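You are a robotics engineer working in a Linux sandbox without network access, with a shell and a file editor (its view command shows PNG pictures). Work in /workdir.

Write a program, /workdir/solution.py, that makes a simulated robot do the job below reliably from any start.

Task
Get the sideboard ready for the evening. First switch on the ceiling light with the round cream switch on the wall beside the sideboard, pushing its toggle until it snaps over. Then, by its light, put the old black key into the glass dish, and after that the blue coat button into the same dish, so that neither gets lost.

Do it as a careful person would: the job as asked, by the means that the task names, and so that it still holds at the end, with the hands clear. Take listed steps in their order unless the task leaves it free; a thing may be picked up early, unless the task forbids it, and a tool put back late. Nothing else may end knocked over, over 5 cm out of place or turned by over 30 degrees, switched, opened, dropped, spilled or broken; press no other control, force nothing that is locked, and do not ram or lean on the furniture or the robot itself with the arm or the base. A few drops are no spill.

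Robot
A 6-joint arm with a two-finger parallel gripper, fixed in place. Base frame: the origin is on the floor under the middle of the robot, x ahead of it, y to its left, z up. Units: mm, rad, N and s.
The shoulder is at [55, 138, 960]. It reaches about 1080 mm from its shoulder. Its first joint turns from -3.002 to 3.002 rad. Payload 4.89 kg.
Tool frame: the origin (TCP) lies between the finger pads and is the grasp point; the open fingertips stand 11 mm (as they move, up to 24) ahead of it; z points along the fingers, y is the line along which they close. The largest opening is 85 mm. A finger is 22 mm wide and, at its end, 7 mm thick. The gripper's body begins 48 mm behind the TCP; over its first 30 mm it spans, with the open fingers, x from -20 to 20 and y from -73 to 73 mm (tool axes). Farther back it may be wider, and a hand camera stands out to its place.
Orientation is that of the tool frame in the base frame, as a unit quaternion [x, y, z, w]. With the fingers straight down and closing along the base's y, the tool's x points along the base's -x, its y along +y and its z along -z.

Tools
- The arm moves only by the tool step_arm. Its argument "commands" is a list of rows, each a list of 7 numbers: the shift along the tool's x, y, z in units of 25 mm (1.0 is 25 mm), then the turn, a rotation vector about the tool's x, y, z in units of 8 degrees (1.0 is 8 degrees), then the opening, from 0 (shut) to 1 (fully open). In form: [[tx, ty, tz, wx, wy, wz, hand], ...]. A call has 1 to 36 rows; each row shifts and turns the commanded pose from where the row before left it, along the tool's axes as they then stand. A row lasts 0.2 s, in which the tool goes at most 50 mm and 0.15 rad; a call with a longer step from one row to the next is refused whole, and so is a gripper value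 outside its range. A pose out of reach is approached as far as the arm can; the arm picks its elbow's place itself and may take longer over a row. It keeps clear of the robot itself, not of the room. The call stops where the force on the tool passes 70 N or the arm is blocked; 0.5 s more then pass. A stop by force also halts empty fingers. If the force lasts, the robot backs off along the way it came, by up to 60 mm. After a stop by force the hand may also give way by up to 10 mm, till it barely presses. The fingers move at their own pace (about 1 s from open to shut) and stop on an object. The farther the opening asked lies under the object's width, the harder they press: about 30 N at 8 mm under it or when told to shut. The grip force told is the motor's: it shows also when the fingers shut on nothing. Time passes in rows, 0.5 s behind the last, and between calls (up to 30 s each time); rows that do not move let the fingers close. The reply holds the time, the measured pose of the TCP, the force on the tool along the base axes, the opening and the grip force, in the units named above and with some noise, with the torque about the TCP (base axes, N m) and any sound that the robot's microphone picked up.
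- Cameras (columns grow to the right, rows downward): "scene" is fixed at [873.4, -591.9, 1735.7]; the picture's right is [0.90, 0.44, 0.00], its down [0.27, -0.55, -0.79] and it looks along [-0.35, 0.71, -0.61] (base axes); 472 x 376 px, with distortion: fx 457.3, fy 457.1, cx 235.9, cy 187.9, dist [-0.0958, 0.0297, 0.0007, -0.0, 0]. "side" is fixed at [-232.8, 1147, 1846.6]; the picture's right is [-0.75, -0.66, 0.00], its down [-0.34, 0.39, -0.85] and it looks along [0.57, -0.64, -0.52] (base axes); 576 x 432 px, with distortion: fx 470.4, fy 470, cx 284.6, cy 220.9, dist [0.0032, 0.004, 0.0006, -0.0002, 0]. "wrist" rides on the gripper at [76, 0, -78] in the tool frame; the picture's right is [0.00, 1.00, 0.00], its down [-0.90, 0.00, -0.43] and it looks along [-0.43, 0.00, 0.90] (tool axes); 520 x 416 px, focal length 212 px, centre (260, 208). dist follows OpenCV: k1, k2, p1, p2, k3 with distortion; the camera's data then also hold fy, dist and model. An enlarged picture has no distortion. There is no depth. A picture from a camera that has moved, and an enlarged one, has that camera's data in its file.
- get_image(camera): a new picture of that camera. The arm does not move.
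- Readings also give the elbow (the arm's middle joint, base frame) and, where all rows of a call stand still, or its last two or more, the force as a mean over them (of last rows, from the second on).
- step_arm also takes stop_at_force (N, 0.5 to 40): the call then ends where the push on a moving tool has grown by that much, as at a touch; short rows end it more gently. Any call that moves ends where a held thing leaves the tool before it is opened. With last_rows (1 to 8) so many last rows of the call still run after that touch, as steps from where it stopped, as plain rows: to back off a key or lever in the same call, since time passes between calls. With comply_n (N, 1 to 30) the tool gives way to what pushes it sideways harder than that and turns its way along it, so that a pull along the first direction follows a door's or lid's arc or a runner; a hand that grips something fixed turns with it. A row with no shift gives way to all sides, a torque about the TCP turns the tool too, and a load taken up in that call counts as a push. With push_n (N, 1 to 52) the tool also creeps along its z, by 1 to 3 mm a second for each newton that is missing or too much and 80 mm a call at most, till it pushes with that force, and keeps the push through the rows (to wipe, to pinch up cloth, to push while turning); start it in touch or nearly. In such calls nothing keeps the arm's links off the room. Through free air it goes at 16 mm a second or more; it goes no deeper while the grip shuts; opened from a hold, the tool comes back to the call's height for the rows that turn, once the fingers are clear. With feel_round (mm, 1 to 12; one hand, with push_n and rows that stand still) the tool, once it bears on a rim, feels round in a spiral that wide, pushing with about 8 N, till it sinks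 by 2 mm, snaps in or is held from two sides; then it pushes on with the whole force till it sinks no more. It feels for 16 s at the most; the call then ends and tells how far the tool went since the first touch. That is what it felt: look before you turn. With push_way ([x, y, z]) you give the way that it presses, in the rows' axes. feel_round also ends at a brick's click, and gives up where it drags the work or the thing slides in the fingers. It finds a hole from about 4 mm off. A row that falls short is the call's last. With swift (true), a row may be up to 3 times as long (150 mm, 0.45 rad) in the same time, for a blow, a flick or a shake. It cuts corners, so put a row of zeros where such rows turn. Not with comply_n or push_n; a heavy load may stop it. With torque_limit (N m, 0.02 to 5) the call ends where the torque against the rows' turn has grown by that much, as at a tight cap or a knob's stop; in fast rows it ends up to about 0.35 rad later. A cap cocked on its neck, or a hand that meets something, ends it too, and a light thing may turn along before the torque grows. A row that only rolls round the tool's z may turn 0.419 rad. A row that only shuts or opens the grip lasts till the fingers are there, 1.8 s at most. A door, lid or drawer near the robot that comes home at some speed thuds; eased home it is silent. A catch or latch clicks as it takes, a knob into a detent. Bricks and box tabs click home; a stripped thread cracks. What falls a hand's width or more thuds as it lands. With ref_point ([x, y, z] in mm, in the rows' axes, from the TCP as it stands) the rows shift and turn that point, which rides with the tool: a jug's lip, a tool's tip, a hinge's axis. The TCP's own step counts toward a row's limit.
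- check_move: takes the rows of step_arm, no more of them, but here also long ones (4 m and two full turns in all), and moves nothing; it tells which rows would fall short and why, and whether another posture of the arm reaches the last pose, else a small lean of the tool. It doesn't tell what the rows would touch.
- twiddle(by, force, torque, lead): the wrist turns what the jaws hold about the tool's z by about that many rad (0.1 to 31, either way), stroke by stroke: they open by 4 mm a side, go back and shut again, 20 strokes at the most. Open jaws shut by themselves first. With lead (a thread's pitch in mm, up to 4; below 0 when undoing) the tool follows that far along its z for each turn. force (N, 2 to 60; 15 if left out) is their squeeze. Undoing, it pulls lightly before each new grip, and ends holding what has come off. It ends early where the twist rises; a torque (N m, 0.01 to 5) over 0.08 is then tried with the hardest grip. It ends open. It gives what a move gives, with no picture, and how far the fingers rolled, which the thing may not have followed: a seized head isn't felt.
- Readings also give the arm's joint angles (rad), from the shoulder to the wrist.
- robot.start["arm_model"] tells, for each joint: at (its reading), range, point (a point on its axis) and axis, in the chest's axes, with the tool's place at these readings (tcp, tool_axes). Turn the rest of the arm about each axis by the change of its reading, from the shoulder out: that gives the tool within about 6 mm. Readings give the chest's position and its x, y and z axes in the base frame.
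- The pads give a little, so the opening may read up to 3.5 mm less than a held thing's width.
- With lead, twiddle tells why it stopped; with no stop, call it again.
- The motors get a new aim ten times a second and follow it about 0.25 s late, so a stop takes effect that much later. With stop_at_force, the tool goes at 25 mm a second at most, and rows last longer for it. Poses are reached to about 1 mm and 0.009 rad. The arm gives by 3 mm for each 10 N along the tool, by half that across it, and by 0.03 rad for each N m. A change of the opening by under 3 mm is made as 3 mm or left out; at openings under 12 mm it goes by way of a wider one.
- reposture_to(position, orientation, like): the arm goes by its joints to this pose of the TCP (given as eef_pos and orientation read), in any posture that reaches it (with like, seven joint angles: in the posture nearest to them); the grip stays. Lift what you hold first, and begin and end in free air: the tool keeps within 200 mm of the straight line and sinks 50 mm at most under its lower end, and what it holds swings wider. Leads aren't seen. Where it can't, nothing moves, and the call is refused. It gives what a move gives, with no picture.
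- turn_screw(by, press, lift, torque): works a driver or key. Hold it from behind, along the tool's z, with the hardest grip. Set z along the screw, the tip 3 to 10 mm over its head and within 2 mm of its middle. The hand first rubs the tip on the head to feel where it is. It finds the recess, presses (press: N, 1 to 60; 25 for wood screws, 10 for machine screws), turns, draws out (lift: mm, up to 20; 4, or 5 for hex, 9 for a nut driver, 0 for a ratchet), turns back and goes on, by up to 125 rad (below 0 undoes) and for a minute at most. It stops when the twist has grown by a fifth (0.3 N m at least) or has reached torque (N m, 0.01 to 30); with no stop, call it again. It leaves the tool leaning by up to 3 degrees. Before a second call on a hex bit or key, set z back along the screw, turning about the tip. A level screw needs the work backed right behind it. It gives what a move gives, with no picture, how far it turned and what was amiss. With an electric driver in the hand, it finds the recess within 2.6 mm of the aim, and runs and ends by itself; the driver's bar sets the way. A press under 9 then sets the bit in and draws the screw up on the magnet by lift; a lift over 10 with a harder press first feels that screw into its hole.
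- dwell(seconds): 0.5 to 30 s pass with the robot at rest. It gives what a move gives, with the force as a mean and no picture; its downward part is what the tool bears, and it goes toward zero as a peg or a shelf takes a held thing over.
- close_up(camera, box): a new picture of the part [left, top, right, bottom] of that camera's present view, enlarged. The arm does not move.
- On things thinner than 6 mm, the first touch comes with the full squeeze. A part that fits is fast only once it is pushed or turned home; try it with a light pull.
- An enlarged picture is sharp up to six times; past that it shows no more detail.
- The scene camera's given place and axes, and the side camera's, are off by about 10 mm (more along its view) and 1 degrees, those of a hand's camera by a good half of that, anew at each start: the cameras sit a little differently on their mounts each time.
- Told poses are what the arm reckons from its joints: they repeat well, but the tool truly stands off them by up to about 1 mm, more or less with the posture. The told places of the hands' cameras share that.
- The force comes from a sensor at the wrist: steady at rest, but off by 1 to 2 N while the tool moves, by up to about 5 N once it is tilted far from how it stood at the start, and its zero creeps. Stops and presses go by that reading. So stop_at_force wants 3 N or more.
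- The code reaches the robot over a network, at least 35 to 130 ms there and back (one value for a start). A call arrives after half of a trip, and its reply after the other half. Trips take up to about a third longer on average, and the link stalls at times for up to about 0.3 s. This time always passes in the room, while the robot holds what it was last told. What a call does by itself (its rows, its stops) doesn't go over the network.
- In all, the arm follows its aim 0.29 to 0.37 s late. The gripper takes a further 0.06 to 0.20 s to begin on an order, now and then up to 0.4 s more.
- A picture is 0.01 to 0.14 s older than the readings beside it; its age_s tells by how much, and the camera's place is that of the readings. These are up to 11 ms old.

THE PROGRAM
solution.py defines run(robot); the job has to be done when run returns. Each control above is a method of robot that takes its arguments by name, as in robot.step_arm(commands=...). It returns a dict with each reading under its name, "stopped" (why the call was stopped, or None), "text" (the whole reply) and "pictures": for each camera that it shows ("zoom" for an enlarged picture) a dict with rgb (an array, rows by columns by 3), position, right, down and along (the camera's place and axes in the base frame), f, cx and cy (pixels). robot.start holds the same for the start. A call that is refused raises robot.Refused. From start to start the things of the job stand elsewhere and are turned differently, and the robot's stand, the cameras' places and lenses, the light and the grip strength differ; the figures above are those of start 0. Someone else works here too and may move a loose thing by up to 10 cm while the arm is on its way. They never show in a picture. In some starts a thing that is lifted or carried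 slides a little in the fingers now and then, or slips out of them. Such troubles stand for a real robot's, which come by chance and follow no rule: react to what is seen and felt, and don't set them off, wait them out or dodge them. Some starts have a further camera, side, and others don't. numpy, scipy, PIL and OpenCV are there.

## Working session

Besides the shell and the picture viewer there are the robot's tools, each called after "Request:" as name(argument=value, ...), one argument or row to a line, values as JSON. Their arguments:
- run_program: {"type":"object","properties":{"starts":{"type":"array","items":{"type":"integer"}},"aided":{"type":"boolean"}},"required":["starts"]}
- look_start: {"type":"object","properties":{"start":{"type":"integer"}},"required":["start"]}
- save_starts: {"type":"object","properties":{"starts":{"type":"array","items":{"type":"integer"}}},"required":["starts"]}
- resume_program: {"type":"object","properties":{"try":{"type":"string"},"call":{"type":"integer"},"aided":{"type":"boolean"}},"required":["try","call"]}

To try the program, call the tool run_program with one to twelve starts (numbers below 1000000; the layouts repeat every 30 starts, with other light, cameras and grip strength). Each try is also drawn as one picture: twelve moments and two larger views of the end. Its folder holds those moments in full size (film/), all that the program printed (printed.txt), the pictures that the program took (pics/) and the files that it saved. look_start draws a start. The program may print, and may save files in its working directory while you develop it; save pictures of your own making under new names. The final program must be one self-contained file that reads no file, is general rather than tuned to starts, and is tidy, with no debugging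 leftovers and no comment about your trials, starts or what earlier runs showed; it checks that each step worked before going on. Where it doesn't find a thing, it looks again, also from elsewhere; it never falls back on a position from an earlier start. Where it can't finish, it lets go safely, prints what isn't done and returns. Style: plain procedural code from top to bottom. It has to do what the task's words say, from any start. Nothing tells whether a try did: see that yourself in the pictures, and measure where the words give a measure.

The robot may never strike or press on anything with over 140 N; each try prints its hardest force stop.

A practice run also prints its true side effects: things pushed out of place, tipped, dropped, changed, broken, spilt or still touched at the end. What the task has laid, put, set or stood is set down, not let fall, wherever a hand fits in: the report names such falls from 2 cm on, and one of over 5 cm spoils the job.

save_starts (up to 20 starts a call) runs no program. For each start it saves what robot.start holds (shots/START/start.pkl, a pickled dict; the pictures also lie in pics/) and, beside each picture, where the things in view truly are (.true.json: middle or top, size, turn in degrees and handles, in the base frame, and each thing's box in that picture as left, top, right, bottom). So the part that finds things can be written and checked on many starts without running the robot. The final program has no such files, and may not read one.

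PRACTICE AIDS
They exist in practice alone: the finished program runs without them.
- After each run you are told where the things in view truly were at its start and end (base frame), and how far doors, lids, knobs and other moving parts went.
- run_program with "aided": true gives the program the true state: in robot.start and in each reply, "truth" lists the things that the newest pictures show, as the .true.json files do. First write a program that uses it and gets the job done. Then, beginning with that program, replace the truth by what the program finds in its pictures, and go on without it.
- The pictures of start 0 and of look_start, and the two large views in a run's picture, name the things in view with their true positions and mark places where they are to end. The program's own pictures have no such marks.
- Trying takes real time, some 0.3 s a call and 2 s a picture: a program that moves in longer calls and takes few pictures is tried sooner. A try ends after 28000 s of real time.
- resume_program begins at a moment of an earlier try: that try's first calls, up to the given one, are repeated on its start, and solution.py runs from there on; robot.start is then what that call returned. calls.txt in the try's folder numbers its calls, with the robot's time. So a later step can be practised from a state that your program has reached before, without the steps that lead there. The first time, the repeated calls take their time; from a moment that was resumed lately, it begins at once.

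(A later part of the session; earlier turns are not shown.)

```bash
cd /workdir; cat > summ.py <<'E'
import pickle, json, glob, numpy as np
for n in range(40):
    s=pickle.load(open(f'shots/{n}/start.pkl','rb'))
    T={}
    for f in glob.glob(f'shots/{n}/pics/*.true.json'):
        for t in json.load(open(f))['things']:
            T.setdefault(t['name'],t)
    print(n, s['eef_pos'], s['orientation'], 'chest',s['chest position'], list(s['pictures']), 'scene',s['pictures']['scene']['position'], s['pictures']['scene']['rgb'].shape, s['pictures']['wrist']['rgb'].shape, s['pictures']['wrist']['f'])
    for k,t in T.items():
        print('    ',k,{a:b for a,b in t.items() if a not in('name','box','moves','tilt')})
E
python3 summ.py
```

```text
0 [360.7, 144.1, 1394.0] [0.0, 1.0, 0.0, 0.0] chest [0.1, 0.1, 960.1] ['scene', 'wrist', 'side'] scene [ 873.4 -591.9 1735.7] (376, 472, 3) (416, 520, 3) 212.1
     kitchen light switch {'centre': [884.0, -200.0, 1257.0], 'handles': [[881.0, -200.0, 1259.0]], 'axis': [0.0, -1.0, 0.0], 'pivot': [901.0, -200.0, 1250.0], 'now': 0.0, 'shut_open': [0.0, 48.0]}
     old key {'centre': [521.0, 690.0, 854.0], 'size': [107.0, 32.0, 9.0], 'yaw': -97.0, 'foot_top_z': [850.0, 859.0]}
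     glass dish {'centre': [642.0, 303.0, 870.0], 'size': [132.0, 129.0, 41.0], 'yaw': -77.0, 'foot_top_z': [850.0, 891.0]}
     coat button {'centre': [580.0, 145.0, 852.0], 'size': [28.0, 28.0, 5.0], 'yaw': 131.0, 'foot_top_z': [850.0, 855.0]}
1 [386.6, 30.0, 1423.7] [-0.001, 1.0, 0.0, 0.001] chest [0.1, -0.0, 960.1] ['scene', 'wrist', 'side'] scene [ 795.3 -540.9 1788.5] (376, 472, 3) (416, 520, 3) 212.1
     kitchen light switch {'centre': [834.0, -150.0, 1257.0], 'handles': [[831.0, -150.0, 1259.0]], 'axis': [0.0, -1.0, 0.0], 'pivot': [851.0, -150.0, 1250.0], 'now': 0.0, 'shut_open': [0.0, 48.0]}
     old key {'centre': [472.0, 739.0, 854.0], 'size': [107.0, 32.0, 9.0], 'yaw': -134.0, 'foot_top_z': [850.0, 859.0]}
     glass dish {'centre': [542.0, 313.0, 870.0], 'size': [132.0, 129.0, 41.0], 'yaw': -61.0, 'foot_top_z': [850.0, 891.0]}
     coat button {'centre': [545.0, 183.0, 852.0], 'size': [28.0, 28.0, 5.0], 'yaw': -66.0, 'foot_top_z': [850.0, 855.0]}
     Graines drawer {'centre': [770.0, 205.0, 1341.0], 'handles': [[704.0, 205.0, 1337.0]], 'axis': [-1.0, 0.0, 0.0], 'now': 0.0, 'shut_open': [0.0, 107.0]}
2 [353.9, -158.5, 1402.8] [0.0, 1.0, -0.001, 0.0] chest [0.1, 0.0, 959.9] ['scene', 'wrist', 'side'] scene [ 782.4 -415.4 1924. ] (376, 472, 3) (416, 520, 3) 212.1
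     kitchen light switch {'centre': [834.0, -150.0, 1257.0], 'handles': [[831.0, -150.0, 1259.0]], 'axis': [0.0, -1.0, 0.0], 'pivot': [851.0, -150.0, 1250.0], 'now': 0.0, 'shut_open': [0.0, 48.0]}
     old key {'centre': [505.0, 714.0, 854.0], 'size': [107.0, 32.0, 9.0], 'yaw': 170.0, 'foot_top_z': [850.0, 859.0]}
     glass dish {'centre': [593.0, 322.0, 870.0], 'size': [132.0, 129.0, 41.0], 'yaw': -5.0, 'foot_top_z': [850.0, 891.0]}
     coat button {'centre': [599.0, 180.0, 852.0], 'size': [28.0, 28.0, 5.0], 'yaw': 114.0, 'foot_top_z': [850.0, 855.0]}
3 [331.9, 201.2, 1368.9] [-0.001, 1.0, 0.0, 0.0] chest [0.0, -0.2, 960.1] ['scene', 'wrist', 'side'] scene [ 673.2 -485.9 1869.8] (376, 472, 3) (416, 520, 3) 212.1
     kitchen light switch {'centre': [834.0, -100.0, 1257.0], 'handles': [[831.0, -100.0, 1259.0]], 'axis': [0.0, -1.0, 0.0], 'pivot': [851.0, -100.0, 1250.0], 'now': 0.0, 'shut_open': [0.0, 48.0]}
     old key {'centre': [412.0, 859.0, 854.0], 'size': [107.0, 32.0, 9.0], 'yaw': 111.0, 'foot_top_z': [850.0, 859.0]}
     glass dish {'centre': [603.0, 425.0, 870.0], 'size': [132.0, 129.0, 41.0], 'yaw': -5.0, 'foot_top_z': [850.0, 891.0]}
     coat button {'centre': [603.0, 246.0, 852.0], 'size': [28.0, 28.0, 5.0], 'yaw': -121.0, 'foot_top_z': [850.0, 855.0]}
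     Graines drawer {'centre': [770.0, 255.0, 1341.0], 'handles': [[704.0, 255.0, 1337.0]], 'axis': [-1.0, 0.0, 0.0], 'now': 0.0, 'shut_open': [0.0, 107.0]}
4 [385.3, 40.8, 1368.5] [-0.002, 1.0, 0.0, 0.0] chest [0.0, -0.1, 960.1] ['scene', 'wrist', 'side'] scene [ 898.9 -500.9 1823.5] (376, 472, 3) (416, 520, 3) 212.1
     kitchen light switch {'centre': [834.0, -200.0, 1257.0], 'handles': [[831.0, -200.0, 1259.0]], 'axis': [0.0, -1.0, 0.0], 'pivot': [851.0, -200.0, 1250.0], 'now': 0.0, 'shut_open': [0.0, 48.0]}
     old key {'centre': [498.0, 700.0, 854.0], 'size': [107.0, 32.0, 9.0], 'yaw': -16.0, 'foot_top_z': [850.0, 859.0]}
     glass dish {'centre': [530.0, 244.0, 870.0], 'size': [132.0, 129.0, 41.0], 'yaw': 81.0, 'foot_top_z': [850.0, 891.0]}
     coat button {'centre': [603.0, 120.0, 852.0], 'size': [28.0, 28.0, 5.0], 'yaw': 59.0, 'foot_top_z': [850.0, 855.0]}
     Graines drawer {'centre': [770.0, 155.0, 1341.0], 'handles': [[704.0, 155.0, 1337.0]], 'axis': [-1.0, 0.0, 0.0], 'now': 0.0, 'shut_open': [0.0, 107.0]}
     clay pot {'centre': [790.0, 180.0, 1457.0], 'size': [80.0, 80.0, 72.0], 'yaw': -90.0, 'foot_top_z': [1421.0, 1493.0]}
5 [351.8, -163.3, 1420.7] [-0.001, 1.0, -0.001, 0.0] chest [0.2, -0.0, 960.1] ['scene', 'wrist', 'side'] scene [ 876.2 -454.2 1877.8] (376, 472, 3) (416, 520, 3) 212.1
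     kitchen light switch {'centre': [834.0, -200.0, 1257.0], 'handles': [[831.0, -200.0, 1259.0]], 'axis': [0.0, -1.0, 0.0], 'pivot': [851.0, -200.0, 1250.0], 'now': 0.0, 'shut_open': [0.0, 48.0]}
     old key {'centre': [430.0, 674.0, 854.0], 'size': [107.0, 32.0, 9.0], 'yaw': -35.0, 'foot_top_z': [850.0, 859.0]}
     glass dish {'centre': [600.0, 284.0, 870.0], 'size': [132.0, 129.0, 41.0], 'yaw': -110.0, 'foot_top_z': [850.0, 891.0]}
     coat button {'centre': [589.0, 131.0, 852.0], 'size': [28.0, 28.0, 5.0], 'yaw': 42.0, 'foot_top_z': [850.0, 855.0]}
6 [362.3, -136.7, 1369.4] [0.0, 1.0, -0.001, 0.0] chest [0.0, 0.0, 960.1] ['scene', 'wrist', 'side'] scene [ 637.3 -341.5 2022.6] (376, 472, 3) (416, 520, 3) 212.1
     kitchen light switch {'centre': [834.0, -150.0, 1257.0], 'handles': [[831.0, -150.0, 1259.0]], 'axis': [0.0, -1.0, 0.0], 'pivot': [851.0, -150.0, 1250.0], 'now': 0.0, 'shut_open': [0.0, 48.0]}
     old key {'centre': [475.0, 755.0, 854.0], 'size': [107.0, 32.0, 9.0], 'yaw': -91.0, 'foot_top_z': [850.0, 859.0]}
     glass dish {'centre': [545.0, 329.0, 870.0], 'size': [132.0, 129.0, 41.0], 'yaw': 8.0, 'foot_top_z': [850.0, 891.0]}
     coat button {'centre': [564.0, 177.0, 852.0], 'size': [28.0, 28.0, 5.0], 'yaw': 48.0, 'foot_top_z': [850.0, 855.0]}
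7 [253.4, 293.7, 1412.6] [-0.001, 1.0, 0.0, 0.0] chest [0.1, -0.0, 960.0] ['scene', 'wrist', 'side'] scene [ 486.6 -337.2 2062.4] (376, 472, 3) (416, 520, 3) 212.1
     kitchen light switch {'centre': [784.0, -150.0, 1257.0], 'handles': [[781.0, -150.0, 1259.0]], 'axis': [0.0, -1.0, 0.0], 'pivot': [801.0, -150.0, 1250.0], 'now': 0.0, 'shut_open': [0.0, 48.0]}
     old key {'centre': [384.0, 791.0, 854.0], 'size': [107.0, 32.0, 9.0], 'yaw': -45.0, 'foot_top_z': [850.0, 859.0]}
     glass dish {'centre': [521.0, 371.0, 870.0], 'size': [132.0, 129.0, 41.0], 'yaw': 11.0, 'foot_top_z': [850.0, 891.0]}
     coat button {'centre': [534.0, 220.0, 852.0], 'size': [28.0, 28.0, 5.0], 'yaw': -14.0, 'foot_top_z': [850.0, 855.0]}
8 [353.6, 158.5, 1397.0] [0.0, 1.0, 0.0, -0.001] chest [0.2, -0.0, 960.1] ['scene', 'wrist', 'side'] scene [ -79.6  901.4 1723.3] (376, 472, 3) (416, 520, 3) 212.1
     kitchen light switch {'centre': [784.0, -150.0, 1257.0], 'handles': [[781.0, -150.0, 1259.0]], 'axis': [0.0, -1.0, 0.0], 'pivot': [801.0, -150.0, 1250.0], 'now': 0.0, 'shut_open': [0.0, 48.0]}
     old key {'centre': [434.0, 679.0, 854.0], 'size': [107.0, 32.0, 9.0], 'yaw': -82.0, 'foot_top_z': [850.0, 859.0]}
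     glass dish {'centre': [586.0, 305.0, 870.0], 'size': [132.0, 129.0, 41.0], 'yaw': 99.0, 'foot_top_z': [850.0, 891.0]}
     coat button {'centre': [525.0, 196.0, 852.0], 'size': [28.0, 28.0, 5.0], 'yaw': -64.0, 'foot_top_z': [850.0, 855.0]}
     Graines drawer {'centre': [720.0, 205.0, 1341.0], 'handles': [[654.0, 205.0, 1337.0]], 'axis': [-1.0, 0.0, 0.0], 'now': 0.0, 'shut_open': [0.0, 107.0]}
     clay pot {'centre': [740.0, 230.0, 1457.0], 'size': [80.0, 80.0, 72.0], 'yaw': -90.0, 'foot_top_z': [1421.0, 1493.0]}
     Bouchons drawer {'centre': [720.0, 355.0, 1341.0], 'handles': [[654.0, 355.0, 1337.0]], 'axis': [-1.0, 0.0, 0.0], 'now': 0.0, 'shut_open': [0.0, 107.0]}
9 [381.7, 71.5, 1394.0] [0.001, 1.0, 0.0, 0.0] chest [-0.0, 0.0, 960.0] ['scene', 'wrist', 'side'] scene [ 376.  -927.  1870.9] (376, 472, 3) (416, 520, 3) 212.1
     kitchen light switch {'centre': [784.0, -150.0, 1257.0], 'handles': [[781.0, -150.0, 1259.0]], 'axis': [0.0, -1.0, 0.0], 'pivot': [801.0, -150.0, 1250.0], 'now': 0.0, 'shut_open': [0.0, 48.0]}
     old key {'centre': [459.0, 702.0, 854.0], 'size': [107.0, 32.0, 9.0], 'yaw': -91.0, 'foot_top_z': [850.0, 859.0]}
     glass dish {'centre': [566.0, 318.0, 870.0], 'size': [132.0, 129.0, 41.0], 'yaw': 170.0, 'foot_top_z': [850.0, 891.0]}
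     coat button {'centre': [582.0, 187.0, 852.0], 'size': [28.0, 28.0, 5.0], 'yaw': -98.0, 'foot_top_z': [850.0, 855.0]}
     Graines drawer {'centre': [720.0, 205.0, 1341.0], 'handles': [[654.0, 205.0, 1337.0]], 'axis': [-1.0, 0.0, 0.0], 'now': 0.0, 'shut_open': [0.0, 107.0]}
     clay pot {'centre': [740.0, 230.0, 1457.0], 'size': [80.0, 80.0, 72.0], 'yaw': -90.0, 'foot_top_z': [1421.0, 1493.0]}
     Bouchons drawer {'centre': [720.0, 355.0, 1341.0], 'handles': [[654.0, 355.0, 1337.0]], 'axis': [-1.0, 0.0, 0.0], 'now': 0.0, 'shut_open': [0.0, 107.0]}
10 [387.9, 0.9, 1369.3] [0.0, 1.0, 0.0, 0.001] chest [-0.1, -0.1, 960.0] ['scene', 'wrist', 'side'] scene [ 690.6 -450.3 1932.8] (376, 472, 3) (416, 520, 3) 212.1
     kitchen light switch {'centre': [834.0, -150.0, 1257.0], 'handles': [[831.0, -150.0, 1259.0]], 'axis': [0.0, -1.0, 0.0], 'pivot': [851.0, -150.0, 1250.0], 'now': 0.0, 'shut_open': [0.0, 48.0]}
     old key {'centre': [509.0, 757.0, 854.0], 'size': [107.0, 32.0, 9.0], 'yaw': -57.0, 'foot_top_z': [850.0, 859.0]}
     glass dish {'centre': [570.0, 423.0, 870.0], 'size': [132.0, 129.0, 41.0], 'yaw': -90.0, 'foot_top_z': [850.0, 891.0]}
     coat button {'centre': [538.0, 177.0, 852.0], 'size': [28.0, 28.0, 5.0], 'yaw': 1.0, 'foot_top_z': [850.0, 855.0]}
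     Graines drawer {'centre': [770.0, 205.0, 1341.0], 'handles': [[704.0, 205.0, 1337.0]], 'axis': [-1.0, 0.0, 0.0], 'now': 0.0, 'shut_open': [0.0, 107.0]}
11 [339.4, 187.3, 1368.8] [-0.001, 1.0, 0.0, 0.0] chest [-0.0, 0.0, 960.0] ['scene', 'wrist', 'side'] scene [ 583.7 -524.6 1882.7] (376, 472, 3) (416, 520, 3) 212.1
     kitchen light switch {'centre': [884.0, -150.0, 1257.0], 'handles': [[881.0, -150.0, 1259.0]], 'axis': [0.0, -1.0, 0.0], 'pivot': [901.0, -150.0, 1250.0], 'now': 0.0, 'shut_open': [0.0, 48.0]}
     old key {'centre': [494.0, 827.0, 854.0], 'size': [107.0, 32.0, 9.0], 'yaw': -164.0, 'foot_top_z': [850.0, 859.0]}
     glass dish {'centre': [579.0, 376.0, 870.0], 'size': [132.0, 129.0, 41.0], 'yaw': -103.0, 'foot_top_z': [850.0, 891.0]}
     coat button {'centre': [581.0, 219.0, 852.0], 'size': [28.0, 28.0, 5.0], 'yaw': -46.0, 'foot_top_z': [850.0, 855.0]}
12 [344.4, -179.5, 1410.9] [0.0, 1.0, -0.001, 0.0] chest [-0.1, 0.1, 960.1] ['scene', 'wrist', 'side'] scene [ 878.1 -585.5 1675.8] (376, 472, 3) (416, 520, 3) 212.1
     kitchen light switch {'centre': [834.0, -150.0, 1257.0], 'handles': [[831.0, -150.0, 1259.0]], 'axis': [0.0, -1.0, 0.0], 'pivot': [851.0, -150.0, 1250.0], 'now': 0.0, 'shut_open': [0.0, 48.0]}
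     old key {'centre': [423.0, 709.0, 854.0], 'size': [107.0, 32.0, 9.0], 'yaw': 42.0, 'foot_top_z': [850.0, 859.0]}
     glass dish {'centre': [580.0, 347.0, 870.0], 'size': [132.0, 129.0, 41.0], 'yaw': 88.0, 'foot_top_z': [850.0, 891.0]}
     coat button {'centre': [592.0, 235.0, 852.0], 'size': [28.0, 28.0, 5.0], 'yaw': 1.0, 'foot_top_z': [850.0, 855.0]}
13 [387.7, 6.2, 1405.7] [0.0, 1.0, 0.0, 0.001] chest [-0.0, -0.1, 960.0] ['scene', 'wrist', 'side'] scene [ 379.1 -665.2 1680.6] (376, 472, 3) (416, 520, 3) 212.1
     kitchen light switch {'centre': [834.0, -200.0, 1257.0], 'handles': [[831.0, -200.0, 1259.0]], 'axis': [0.0, -1.0, 0.0], 'pivot': [851.0, -200.0, 1250.0], 'now': 0.0, 'shut_open': [0.0, 48.0]}
     old key {'centre': [496.0, 704.0, 854.0], 'size': [107.0, 32.0, 9.0], 'yaw': 143.0, 'foot_top_z': [850.0, 859.0]}
     glass dish {'centre': [573.0, 279.0, 870.0], 'size': [132.0, 129.0, 41.0], 'yaw': 74.0, 'foot_top_z': [850.0, 891.0]}
     coat button {'centre': [595.0, 156.0, 852.0], 'size': [28.0, 28.0, 5.0], 'yaw': 86.0, 'foot_top_z': [850.0, 855.0]}
     Graines drawer {'centre': [770.0, 155.0, 1341.0], 'handles': [[704.0, 155.0, 1337.0]], 'axis': [-1.0, 0.0, 0.0], 'now': 0.0, 'shut_open': [0.0, 107.0]}
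     clay pot {'centre': [790.0, 180.0, 1457.0], 'size': [80.0, 80.0, 72.0], 'yaw': -90.0, 'foot_top_z': [1421.0, 1493.0]}
14 [351.8, 163.9, 1369.1] [0.0, 1.0, 0.0, 0.0] chest [-0.0, -0.1, 960.0] ['scene', 'wrist', 'side'] scene [ 624.1 -142.7 2137. ] (376, 472, 3) (416, 520, 3) 212.1
     kitchen light switch {'centre': [884.0, -150.0, 1257.0], 'handles': [[881.0, -150.0, 1259.0]], 'axis': [0.0, -1.0, 0.0], 'pivot': [901.0, -150.0, 1250.0], 'now': 0.0, 'shut_open': [0.0, 48.0]}
     old key {'centre': [487.0, 722.0, 854.0], 'size': [107.0, 32.0, 9.0], 'yaw': -125.0, 'foot_top_z': [850.0, 859.0]}
     glass dish {'centre': [638.0, 326.0, 870.0], 'size': [132.0, 129.0, 41.0], 'yaw': -114.0, 'foot_top_z': [850.0, 891.0]}
     coat button {'centre': [669.0, 195.0, 852.0], 'size': [28.0, 28.0, 5.0], 'yaw': 78.0, 'foot_top_z': [850.0, 855.0]}
15 [269.3, 279.1, 1422.7] [0.001, 1.0, 0.0, 0.001] chest [-0.0, -0.1, 960.1] ['scene', 'wrist', 'side'] scene [ 513.6 -652.9 1686.4] (376, 472, 3) (416, 520, 3) 212.1
     kitchen light switch {'centre': [834.0, -150.0, 1257.0], 'handles': [[831.0, -150.0, 1259.0]], 'axis': [0.0, -1.0, 0.0], 'pivot': [851.0, -150.0, 1250.0], 'now': 0.0, 'shut_open': [0.0, 48.0]}
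     old key {'centre': [496.0, 793.0, 854.0], 'size': [107.0, 32.0, 9.0], 'yaw': -158.0, 'foot_top_z': [850.0, 859.0]}
     glass dish {'centre': [570.0, 419.0, 870.0], 'size': [132.0, 129.0, 41.0], 'yaw': -90.0, 'foot_top_z': [850.0, 891.0]}
     coat button {'centre': [632.0, 223.0, 852.0], 'size': [28.0, 28.0, 5.0], 'yaw': 167.0, 'foot_top_z': [850.0, 855.0]}
16 [387.9, 7.7, 1367.9] [0.0, 1.0, 0.001, -0.001] chest [0.1, 0.1, 959.9] ['scene', 'wrist', 'side'] scene [ 381.3 -586.9 1703.2] (376, 472, 3) (416, 520, 3) 212.1
     kitchen light switch {'centre': [834.0, -100.0, 1257.0], 'handles': [[831.0, -100.0, 1259.0]], 'axis': [0.0, -1.0, 0.0], 'pivot': [851.0, -100.0, 1250.0], 'now': 0.0, 'shut_open': [0.0, 48.0]}
     old key {'centre': [488.0, 836.0, 854.0], 'size': [107.0, 32.0, 9.0], 'yaw': -139.0, 'foot_top_z': [850.0, 859.0]}
     glass dish {'centre': [532.0, 390.0, 870.0], 'size': [132.0, 129.0, 41.0], 'yaw': -176.0, 'foot_top_z': [850.0, 891.0]}
     coat button {'centre': [633.0, 216.0, 852.0], 'size': [28.0, 28.0, 5.0], 'yaw': -115.0, 'foot_top_z': [850.0, 855.0]}
17 [362.4, 138.0, 1369.0] [0.001, 1.0, -0.002, 0.0] chest [-0.1, 0.1, 960.0] ['scene', 'wrist', 'side'] scene [ 792.1 -506.6 1819.8] (376, 472, 3) (416, 520, 3) 212.1
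     kitchen light switch {'centre': [834.0, -150.0, 1257.0], 'handles': [[831.0, -150.0, 1259.0]], 'axis': [0.0, -1.0, 0.0], 'pivot': [851.0, -150.0, 1250.0], 'now': 0.0, 'shut_open': [0.0, 48.0]}
     old key {'centre': [419.0, 718.0, 854.0], 'size': [107.0, 32.0, 9.0], 'yaw': -96.0, 'foot_top_z': [850.0, 859.0]}
     glass dish {'centre': [560.0, 311.0, 870.0], 'size': [132.0, 129.0, 41.0], 'yaw': 76.0, 'foot_top_z': [850.0, 891.0]}
     coat button {'centre': [573.0, 187.0, 852.0], 'size': [28.0, 28.0, 5.0], 'yaw': 90.0, 'foot_top_z': [850.0, 855.0]}
     Graines drawer {'centre': [770.0, 205.0, 1341.0], 'handles': [[704.0, 205.0, 1337.0]], 'axis': [-1.0, 0.0, 0.0], 'now': 0.0, 'shut_open': [0.0, 107.0]}
< truncated lines 105-126 >
...r {'centre': [720.0, 255.0, 1341.0], 'handles': [[654.0, 255.0, 1337.0]], 'axis': [-1.0, 0.0, 0.0], 'now': 0.0, 'shut_open': [0.0, 107.0]}
22 [342.7, -182.3, 1406.5] [-0.002, 1.0, 0.0, 0.001] chest [0.1, -0.0, 960.1] ['scene', 'wrist', 'side'] scene [ 815.4 -322.2 2016. ] (376, 472, 3) (416, 520, 3) 212.1
     kitchen light switch {'centre': [884.0, -150.0, 1257.0], 'handles': [[881.0, -150.0, 1259.0]], 'axis': [0.0, -1.0, 0.0], 'pivot': [901.0, -150.0, 1250.0], 'now': 0.0, 'shut_open': [0.0, 48.0]}
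     old key {'centre': [500.0, 783.0, 854.0], 'size': [107.0, 32.0, 9.0], 'yaw': -111.0, 'foot_top_z': [850.0, 859.0]}
     glass dish {'centre': [670.0, 374.0, 870.0], 'size': [132.0, 129.0, 41.0], 'yaw': -76.0, 'foot_top_z': [850.0, 891.0]}
     coat button {'centre': [672.0, 174.0, 852.0], 'size': [28.0, 28.0, 5.0], 'yaw': 10.0, 'foot_top_z': [850.0, 855.0]}
23 [278.8, 269.0, 1368.5] [-0.001, 1.0, -0.002, -0.001] chest [0.0, -0.2, 960.0] ['scene', 'wrist', 'side'] scene [ 721.9 -879.  2000. ] (376, 472, 3) (416, 520, 3) 212.1
     kitchen light switch {'centre': [884.0, -200.0, 1257.0], 'handles': [[881.0, -200.0, 1259.0]], 'axis': [0.0, -1.0, 0.0], 'pivot': [901.0, -200.0, 1250.0], 'now': 0.0, 'shut_open': [0.0, 48.0]}
     old key {'centre': [556.0, 732.0, 854.0], 'size': [107.0, 32.0, 9.0], 'yaw': -155.0, 'foot_top_z': [850.0, 859.0]}
     glass dish {'centre': [620.0, 290.0, 870.0], 'size': [132.0, 129.0, 41.0], 'yaw': -90.0, 'foot_top_z': [850.0, 891.0]}
     coat button {'centre': [642.0, 178.0, 852.0], 'size': [28.0, 28.0, 5.0], 'yaw': 70.0, 'foot_top_z': [850.0, 855.0]}
24 [353.8, -157.7, 1404.5] [0.0, 1.0, -0.001, 0.001] chest [-0.1, -0.0, 960.2] ['scene', 'wrist', 'side'] scene [-104.1  933.6 1699.2] (376, 472, 3) (416, 520, 3) 212.1
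     kitchen light switch {'centre': [834.0, -200.0, 1257.0], 'handles': [[831.0, -200.0, 1259.0]], 'axis': [0.0, -1.0, 0.0], 'pivot': [851.0, -200.0, 1250.0], 'now': 0.0, 'shut_open': [0.0, 48.0]}
     old key {'centre': [466.0, 731.0, 854.0], 'size': [107.0, 32.0, 9.0], 'yaw': 70.0, 'foot_top_z': [850.0, 859.0]}
     glass dish {'centre': [570.0, 356.0, 870.0], 'size': [132.0, 129.0, 41.0], 'yaw': -90.0, 'foot_top_z': [850.0, 891.0]}
     coat button {'centre': [595.0, 157.0, 852.0], 'size': [28.0, 28.0, 5.0], 'yaw': 58.0, 'foot_top_z': [850.0, 855.0]}
25 [180.6, 343.3, 1368.9] [0.0, 1.0, 0.0, 0.0] chest [0.2, -0.0, 959.9] ['scene', 'wrist', 'side'] scene [ 435.5 -492.4 1855.3] (376, 472, 3) (416, 520, 3) 212.1
     kitchen light switch {'centre': [834.0, -100.0, 1257.0], 'handles': [[831.0, -100.0, 1259.0]], 'axis': [0.0, -1.0, 0.0], 'pivot': [851.0, -100.0, 1250.0], 'now': 0.0, 'shut_open': [0.0, 48.0]}
     old key {'centre': [464.0, 846.0, 854.0], 'size': [107.0, 32.0, 9.0], 'yaw': 72.0, 'foot_top_z': [850.0, 859.0]}
     glass dish {'centre': [632.0, 420.0, 870.0], 'size': [132.0, 129.0, 41.0], 'yaw': -90.0, 'foot_top_z': [850.0, 891.0]}
     coat button {'centre': [556.0, 231.0, 852.0], 'size': [28.0, 28.0, 5.0], 'yaw': -105.0, 'foot_top_z': [850.0, 855.0]}
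26 [387.0, 27.0, 1368.7] [0.0, 1.0, 0.0, 0.0] chest [0.2, 0.1, 960.0] ['scene', 'wrist', 'side'] scene [ 757.5 -443.3 1900. ] (376, 472, 3) (416, 520, 3) 212.1
     kitchen light switch {'centre': [834.0, -100.0, 1257.0], 'handles': [[831.0, -100.0, 1259.0]], 'axis': [0.0, -1.0, 0.0], 'pivot': [851.0, -100.0, 1250.0], 'now': 0.0, 'shut_open': [0.0, 48.0]}
     old key {'centre': [445.0, 872.0, 854.0], 'size': [107.0, 32.0, 9.0], 'yaw': -170.0, 'foot_top_z': [850.0, 859.0]}
     glass dish {'centre': [580.0, 415.0, 870.0], 'size': [132.0, 129.0, 41.0], 'yaw': 85.0, 'foot_top_z': [850.0, 891.0]}
     coat button {'centre': [636.0, 258.0, 852.0], 'size': [28.0, 28.0, 5.0], 'yaw': -130.0, 'foot_top_z': [850.0, 855.0]}
     Graines drawer {'centre': [770.0, 255.0, 1341.0], 'handles': [[704.0, 255.0, 1337.0]], 'axis': [-1.0, 0.0, 0.0], 'now': 0.0, 'shut_open': [0.0, 107.0]}
27 [308.0, 235.2, 1368.8] [0.0, 1.0, 0.0, 0.0] chest [-0.0, -0.2, 960.0] ['scene', 'wrist', 'side'] scene [ 640.5 -723.6 2161.5] (376, 472, 3) (416, 520, 3) 212.1
     kitchen light switch {'centre': [784.0, -150.0, 1257.0], 'handles': [[781.0, -150.0, 1259.0]], 'axis': [0.0, -1.0, 0.0], 'pivot': [801.0, -150.0, 1250.0], 'now': 0.0, 'shut_open': [0.0, 48.0]}
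     old key {'centre': [388.0, 752.0, 854.0], 'size': [107.0, 32.0, 9.0], 'yaw': -156.0, 'foot_top_z': [850.0, 859.0]}
     glass dish {'centre': [545.0, 319.0, 870.0], 'size': [132.0, 129.0, 41.0], 'yaw': -111.0, 'foot_top_z': [850.0, 891.0]}
     coat button {'centre': [512.0, 172.0, 852.0], 'size': [28.0, 28.0, 5.0], 'yaw': -99.0, 'foot_top_z': [850.0, 855.0]}
     Graines drawer {'centre': [720.0, 205.0, 1341.0], 'handles': [[654.0, 205.0, 1337.0]], 'axis': [-1.0, 0.0, 0.0], 'now': 0.0, 'shut_open': [0.0, 107.0]}
     Bouchons drawer {'centre': [720.0, 355.0, 1341.0], 'handles': [[654.0, 355.0, 1337.0]], 'axis': [-1.0, 0.0, 0.0], 'now': 0.0, 'shut_open': [0.0, 107.0]}
     clay pot {'centre': [740.0, 230.0, 1457.0], 'size': [80.0, 80.0, 72.0], 'yaw': -90.0, 'foot_top_z': [1421.0, 1493.0]}
28 [285.1, 262.2, 1368.4] [0.0, 1.0, -0.002, -0.001] chest [-0.1, -0.0, 960.0] ['scene', 'wrist', 'side'] scene [ 630.  -489.3 1914.9] (376, 472, 3) (416, 520, 3) 212.1
     kitchen light switch {'centre': [784.0, -200.0, 1257.0], 'handles': [[781.0, -200.0, 1259.0]], 'axis': [0.0, -1.0, 0.0], 'pivot': [801.0, -200.0, 1250.0], 'now': 0.0, 'shut_open': [0.0, 48.0]}
     old key {'centre': [383.0, 644.0, 854.0], 'size': [107.0, 32.0, 9.0], 'yaw': 133.0, 'foot_top_z': [850.0, 859.0]}
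     glass dish {'centre': [528.0, 263.0, 870.0], 'size': [132.0, 129.0, 41.0], 'yaw': 25.0, 'foot_top_z': [850.0, 891.0]}
     coat button {'centre': [479.0, 123.0, 852.0], 'size': [28.0, 28.0, 5.0], 'yaw': 45.0, 'foot_top_z': [850.0, 855.0]}
     Bouchons drawer {'centre': [720.0, 305.0, 1341.0], 'handles': [[653.0, 305.0, 1337.0]], 'axis': [-1.0, 0.0, 0.0], 'now': 0.0, 'shut_open': [0.0, 107.0]}
     Graines drawer {'centre': [720.0, 155.0, 1341.0], 'handles': [[654.0, 155.0, 1337.0]], 'axis': [-1.0, 0.0, 0.0], 'now': 0.0, 'shut_open': [0.0, 107.0]}
29 [223.3, 317.6, 1369.0] [0.0, 1.0, 0.0, 0.0] chest [0.1, -0.1, 960.2] ['scene', 'wrist', 'side'] scene [ 564.3 -465.9 1908.5] (376, 472, 3) (416, 520, 3) 212.1
     kitchen light switch {'centre': [784.0, -100.0, 1257.0], 'handles': [[781.0, -100.0, 1259.0]], 'axis': [0.0, -1.0, 0.0], 'pivot': [801.0, -100.0, 1250.0], 'now': 0.0, 'shut_open': [0.0, 48.0]}
     old key {'centre': [382.0, 793.0, 854.0], 'size': [107.0, 32.0, 9.0], 'yaw': -151.0, 'foot_top_z': [850.0, 859.0]}
     glass dish {'centre': [520.0, 392.0, 870.0], 'size': [132.0, 129.0, 41.0], 'yaw': -90.0, 'foot_top_z': [850.0, 891.0]}
     coat button {'centre': [502.0, 263.0, 852.0], 'size': [28.0, 28.0, 5.0], 'yaw': 101.0, 'foot_top_z': [850.0, 855.0]}
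30 [365.6, -129.6, 1395.2] [0.0, 1.0, 0.0, 0.0] chest [0.0, 0.1, 960.0] ['scene', 'wrist', 'side'] scene [ 734.6 -614.7 1756.1] (376, 472, 3) (416, 520, 3) 212.1
     kitchen light switch {'centre': [884.0, -200.0, 1257.0], 'handles': [[881.0, -200.0, 1259.0]], 'axis': [0.0, -1.0, 0.0], 'pivot': [901.0, -200.0, 1250.0], 'now': 0.0, 'shut_open': [0.0, 48.0]}
     old key {'centre': [521.0, 690.0, 854.0], 'size': [107.0, 32.0, 9.0], 'yaw': -97.0, 'foot_top_z': [850.0, 859.0]}
     glass dish {'centre': [642.0, 303.0, 870.0], 'size': [132.0, 129.0, 41.0], 'yaw': -77.0, 'foot_top_z': [850.0, 891.0]}
     coat button {'centre': [580.0, 145.0, 852.0], 'size': [28.0, 28.0, 5.0], 'yaw': 131.0, 'foot_top_z': [850.0, 855.0]}
31 [366.7, -126.1, 1369.1] [0.0, 1.0, 0.0, 0.0] chest [0.0, 0.1, 959.9] ['scene', 'wrist', 'side'] scene [ 921.2 -563.7 1682. ] (376, 472, 3) (416, 520, 3) 212.1
     kitchen light switch {'centre': [834.0, -150.0, 1257.0], 'handles': [[831.0, -150.0, 1259.0]], 'axis': [0.0, -1.0, 0.0], 'pivot': [851.0, -150.0, 1250.0], 'now': 0.0, 'shut_open': [0.0, 48.0]}
     old key {'centre': [472.0, 739.0, 854.0], 'size': [107.0, 32.0, 9.0], 'yaw': -134.0, 'foot_top_z': [850.0, 859.0]}
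     glass dish {'centre': [542.0, 313.0, 870.0], 'size': [132.0, 129.0, 41.0], 'yaw': -61.0, 'foot_top_z': [850.0, 891.0]}
     coat button {'centre': [545.0, 183.0, 852.0], 'size': [28.0, 28.0, 5.0], 'yaw': -66.0, 'foot_top_z': [850.0, 855.0]}
32 [379.3, 80.1, 1368.8] [0.0, 1.0, 0.0, 0.001] chest [0.1, 0.1, 960.1] ['scene', 'wrist', 'side'] scene [ 733.5 -606.  1703.8] (376, 472, 3) (416, 520, 3) 212.1
     kitchen light switch {'centre': [834.0, -150.0, 1257.0], 'handles': [[831.0, -150.0, 1259.0]], 'axis': [0.0, -1.0, 0.0], 'pivot': [851.0, -150.0, 1250.0], 'now': 0.0, 'shut_open': [0.0, 48.0]}
     old key {'centre': [505.0, 714.0, 854.0], 'size': [107.0, 32.0, 9.0], 'yaw': 170.0, 'foot_top_z': [850.0, 859.0]}
     glass dish {'centre': [593.0, 322.0, 870.0], 'size': [132.0, 129.0, 41.0], 'yaw': -5.0, 'foot_top_z': [850.0, 891.0]}
     coat button {'centre': [599.0, 180.0, 852.0], 'size': [28.0, 28.0, 5.0], 'yaw': 114.0, 'foot_top_z': [850.0, 855.0]}
     Graines drawer {'centre': [770.0, 205.0, 1341.0], 'handles': [[704.0, 205.0, 1337.0]], 'axis': [-1.0, 0.0, 0.0], 'now': 0.0, 'shut_open': [0.0, 107.0]}
     clay pot {'centre': [790.0, 230.0, 1457.0], 'size': [80.0, 80.0, 72.0], 'yaw': -90.0, 'foot_top_z': [1421.0, 1493.0]}
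33 [290.4, 257.4, 1368.2] [0.001, 1.0, 0.0, -0.001] chest [0.1, 0.1, 959.9] ['scene', 'wrist', 'side'] scene [ 761.9 -501.4 1822.9] (376, 472, 3) (416, 520, 3) 212.1
     kitchen light switch {'centre': [834.0, -100.0, 1257.0], 'handles': [[831.0, -100.0, 1259.0]], 'axis': [0.0, -1.0, 0.0], 'pivot': [851.0, -100.0, 1250.0], 'now': 0.0, 'shut_open': [0.0, 48.0]}
     old key {'centre': [412.0, 859.0, 854.0], 'size': [107.0, 32.0, 9.0], 'yaw': 111.0, 'foot_top_z': [850.0, 859.0]}
     glass dish {'centre': [603.0, 425.0, 870.0], 'size': [132.0, 129.0, 41.0], 'yaw': -5.0, 'foot_top_z': [850.0, 891.0]}
     coat button {'centre': [603.0, 246.0, 852.0], 'size': [28.0, 28.0, 5.0], 'yaw': -121.0, 'foot_top_z': [850.0, 855.0]}
34 [234.0, 310.3, 1421.9] [0.0, 1.0, 0.0, 0.001] chest [-0.1, -0.1, 960.0] ['scene', 'wrist', 'side'] scene [ 477.1 -532.5 1875.6] (376, 472, 3) (416, 520, 3) 212.1
     kitchen light switch {'centre': [834.0, -200.0, 1257.0], 'handles': [[831.0, -200.0, 1259.0]], 'axis': [0.0, -1.0, 0.0], 'pivot': [851.0, -200.0, 1250.0], 'now': 0.0, 'shut_open': [0.0, 48.0]}
     old key {'centre': [498.0, 700.0, 854.0], 'size': [107.0, 32.0, 9.0], 'yaw': -16.0, 'foot_top_z': [850.0, 859.0]}
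     glass dish {'centre': [530.0, 244.0, 870.0], 'size': [132.0, 129.0, 41.0], 'yaw': 81.0, 'foot_top_z': [850.0, 891.0]}
     coat button {'centre': [603.0, 120.0, 852.0], 'size': [28.0, 28.0, 5.0], 'yaw': 59.0, 'foot_top_z': [850.0, 855.0]}
35 [357.8, -149.9, 1369.1] [0.0, 1.0, 0.0, 0.0] chest [0.1, -0.2, 960.0] ['scene', 'wrist', 'side'] scene [-167.6  617.5 1861.4] (376, 472, 3) (416, 520, 3) 212.1
     kitchen light switch {'centre': [834.0, -200.0, 1257.0], 'handles': [[831.0, -200.0, 1259.0]], 'axis': [0.0, -1.0, 0.0], 'pivot': [851.0, -200.0, 1250.0], 'now': 0.0, 'shut_open': [0.0, 48.0]}
     old key {'centre': [430.0, 674.0, 854.0], 'size': [107.0, 32.0, 9.0], 'yaw': -35.0, 'foot_top_z': [850.0, 859.0]}
     glass dish {'centre': [600.0, 284.0, 870.0], 'size': [132.0, 129.0, 41.0], 'yaw': -110.0, 'foot_top_z': [850.0, 891.0]}
     coat button {'centre': [589.0, 131.0, 852.0], 'size': [28.0, 28.0, 5.0], 'yaw': 42.0, 'foot_top_z': [850.0, 855.0]}
36 [377.8, 87.4, 1368.9] [0.001, 1.0, 0.0, 0.0] chest [-0.1, 0.1, 959.9] ['scene', 'wrist', 'side'] scene [ 763.6 -331.8 2005.8] (376, 472, 3) (416, 520, 3) 212.1
     kitchen light switch {'centre': [834.0, -150.0, 1257.0], 'handles': [[831.0, -150.0, 1259.0]], 'axis': [0.0, -1.0, 0.0], 'pivot': [851.0, -150.0, 1250.0], 'now': 0.0, 'shut_open': [0.0, 48.0]}
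     old key {'centre': [475.0, 754.0, 854.0], 'size': [107.0, 32.0, 9.0], 'yaw': -91.0, 'foot_top_z': [850.0, 859.0]}
     glass dish {'centre': [545.0, 329.0, 870.0], 'size': [132.0, 129.0, 41.0], 'yaw': 8.0, 'foot_top_z': [850.0, 891.0]}
     coat button {'centre': [564.0, 177.0, 852.0], 'size': [28.0, 28.0, 5.0], 'yaw': 48.0, 'foot_top_z': [850.0, 855.0]}
     Graines drawer {'centre': [770.0, 205.0, 1341.0], 'handles': [[704.0, 205.0, 1337.0]], 'axis': [-1.0, 0.0, 0.0], 'now': 0.0, 'shut_open': [0.0, 107.0]}
     clay pot {'centre': [790.0, 230.0, 1457.0], 'size': [80.0, 80.0, 72.0], 'yaw': -90.0, 'foot_top_z': [1421.0, 1493.0]}
37 [275.4, 272.5, 1368.9] [-0.001, 1.0, 0.001, 0.001] chest [0.1, -0.1, 960.1] ['scene', 'wrist', 'side'] scene [ 869.6 -509.2 1790.9] (376, 472, 3) (416, 520, 3) 212.1
     kitchen light switch {'centre': [784.0, -150.0, 1257.0], 'handles': [[781.0, -150.0, 1259.0]], 'axis': [0.0, -1.0, 0.0], 'pivot': [801.0, -150.0, 1250.0], 'now': 0.0, 'shut_open': [0.0, 48.0]}
     old key {'centre': [384.0, 791.0, 854.0], 'size': [107.0, 32.0, 9.0], 'yaw': -45.0, 'foot_top_z': [850.0, 859.0]}
     glass dish {'centre': [521.0, 371.0, 870.0], 'size': [132.0, 129.0, 41.0], 'yaw': 11.0, 'foot_top_z': [850.0, 891.0]}
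     coat button {'centre': [534.0, 220.0, 852.0], 'size': [28.0, 28.0, 5.0], 'yaw': -14.0, 'foot_top_z': [850.0, 855.0]}
     Graines drawer {'centre': [720.0, 205.0, 1341.0], 'handles': [[654.0, 205.0, 1337.0]], 'axis': [-1.0, 0.0, 0.0], 'now': 0.0, 'shut_open': [0.0, 107.0]}
38 [253.6, 293.7, 1368.8] [-0.001, 1.0, 0.0, 0.0] chest [-0.0, -0.1, 960.1] ['scene', 'wrist', 'side'] scene [ 799.  -520.6 1778.8] (376, 472, 3) (416, 520, 3) 212.1
     kitchen light switch {'centre': [784.0, -150.0, 1257.0], 'handles': [[781.0, -150.0, 1259.0]], 'axis': [0.0, -1.0, 0.0], 'pivot': [801.0, -150.0, 1250.0], 'now': 0.0, 'shut_open': [0.0, 48.0]}
     old key {'centre': [434.0, 680.0, 854.0], 'size': [107.0, 32.0, 9.0], 'yaw': -82.0, 'foot_top_z': [850.0, 859.0]}
     glass dish {'centre': [586.0, 305.0, 870.0], 'size': [132.0, 129.0, 41.0], 'yaw': 99.0, 'foot_top_z': [850.0, 891.0]}
     coat button {'centre': [525.0, 196.0, 852.0], 'size': [28.0, 28.0, 5.0], 'yaw': -64.0, 'foot_top_z': [850.0, 855.0]}
39 [204.1, 329.3, 1368.8] [0.0, 1.0, 0.0, 0.0] chest [0.1, 0.2, 960.0] ['scene', 'wrist', 'side'] scene [ 765.4 -780.3 2043. ] (376, 472, 3) (416, 520, 3) 212.1
     kitchen light switch {'centre': [784.0, -150.0, 1257.0], 'handles': [[781.0, -150.0, 1259.0]], 'axis': [0.0, -1.0, 0.0], 'pivot': [801.0, -150.0, 1250.0], 'now': 0.0, 'shut_open': [0.0, 48.0]}
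     old key {'centre': [459.0, 703.0, 854.0], 'size': [107.0, 32.0, 9.0], 'yaw': -91.0, 'foot_top_z': [850.0, 859.0]}
     glass dish {'centre': [566.0, 318.0, 870.0], 'size': [132.0, 129.0, 41.0], 'yaw': 170.0, 'foot_top_z': [850.0, 891.0]}
     coat button {'centre': [582.0, 187.0, 852.0], 'size': [28.0, 28.0, 5.0], 'yaw': -98.0, 'foot_top_z': [850.0, 855.0]}
```

```bash
cd /workdir; mkdir -p v; cat > mont.py <<'E'
import sys, cv2, numpy as np
def mont(imgs, cols, scale=1.0, labels=None):
    h=max(i.shape[0] for i in imgs); w=max(i.shape[1] for i in imgs)
    rows=(len(imgs)+cols-1)//cols
    M=np.zeros((rows*h,cols*w,3),np.uint8)
    for k,i in enumerate(imgs):
        if i.ndim==2: i=cv2.cvtColor(i,cv2.COLOR_GRAY2BGR)
        i=i.copy()
        if labels: cv2.putText(i,str(labels[k]),(4,16),0,0.55,(0,255,255),2)
        M[(k//cols)*h:(k//cols)*h+i.shape[0],(k%cols)*w:(k%cols)*w+i.shape[1]]=i
    return cv2.resize(M,None,fx=scale,fy=scale,interpolation=cv2.INTER_AREA if scale<1 else cv2.INTER_CUBIC)
if __name__=='__main__':
    out=sys.argv[1]; cols=int(sys.argv[2]); sc=float(sys.argv[3]); fs=sys.argv[4:]
    cv2.imwrite(out,mont([cv2.imread(f) for f in fs],cols,sc,[f.replace('/pics','').replace('.png','')[-28:] for f in fs]))
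E
python3 mont.py v/a.png 4 0.85 $(for i in 1 2 3 4 5 7 8 9 11 14 25 28; do echo shots/$i/pics/000_wrist.png; done)
python3 mont.py v/b.png 4 0.85 $(for i in 1 2 3 4 5 7 8 9 11 14 25 28; do echo shots/$i/pics/000_scene.png; done)
```

```text
(no output)
```

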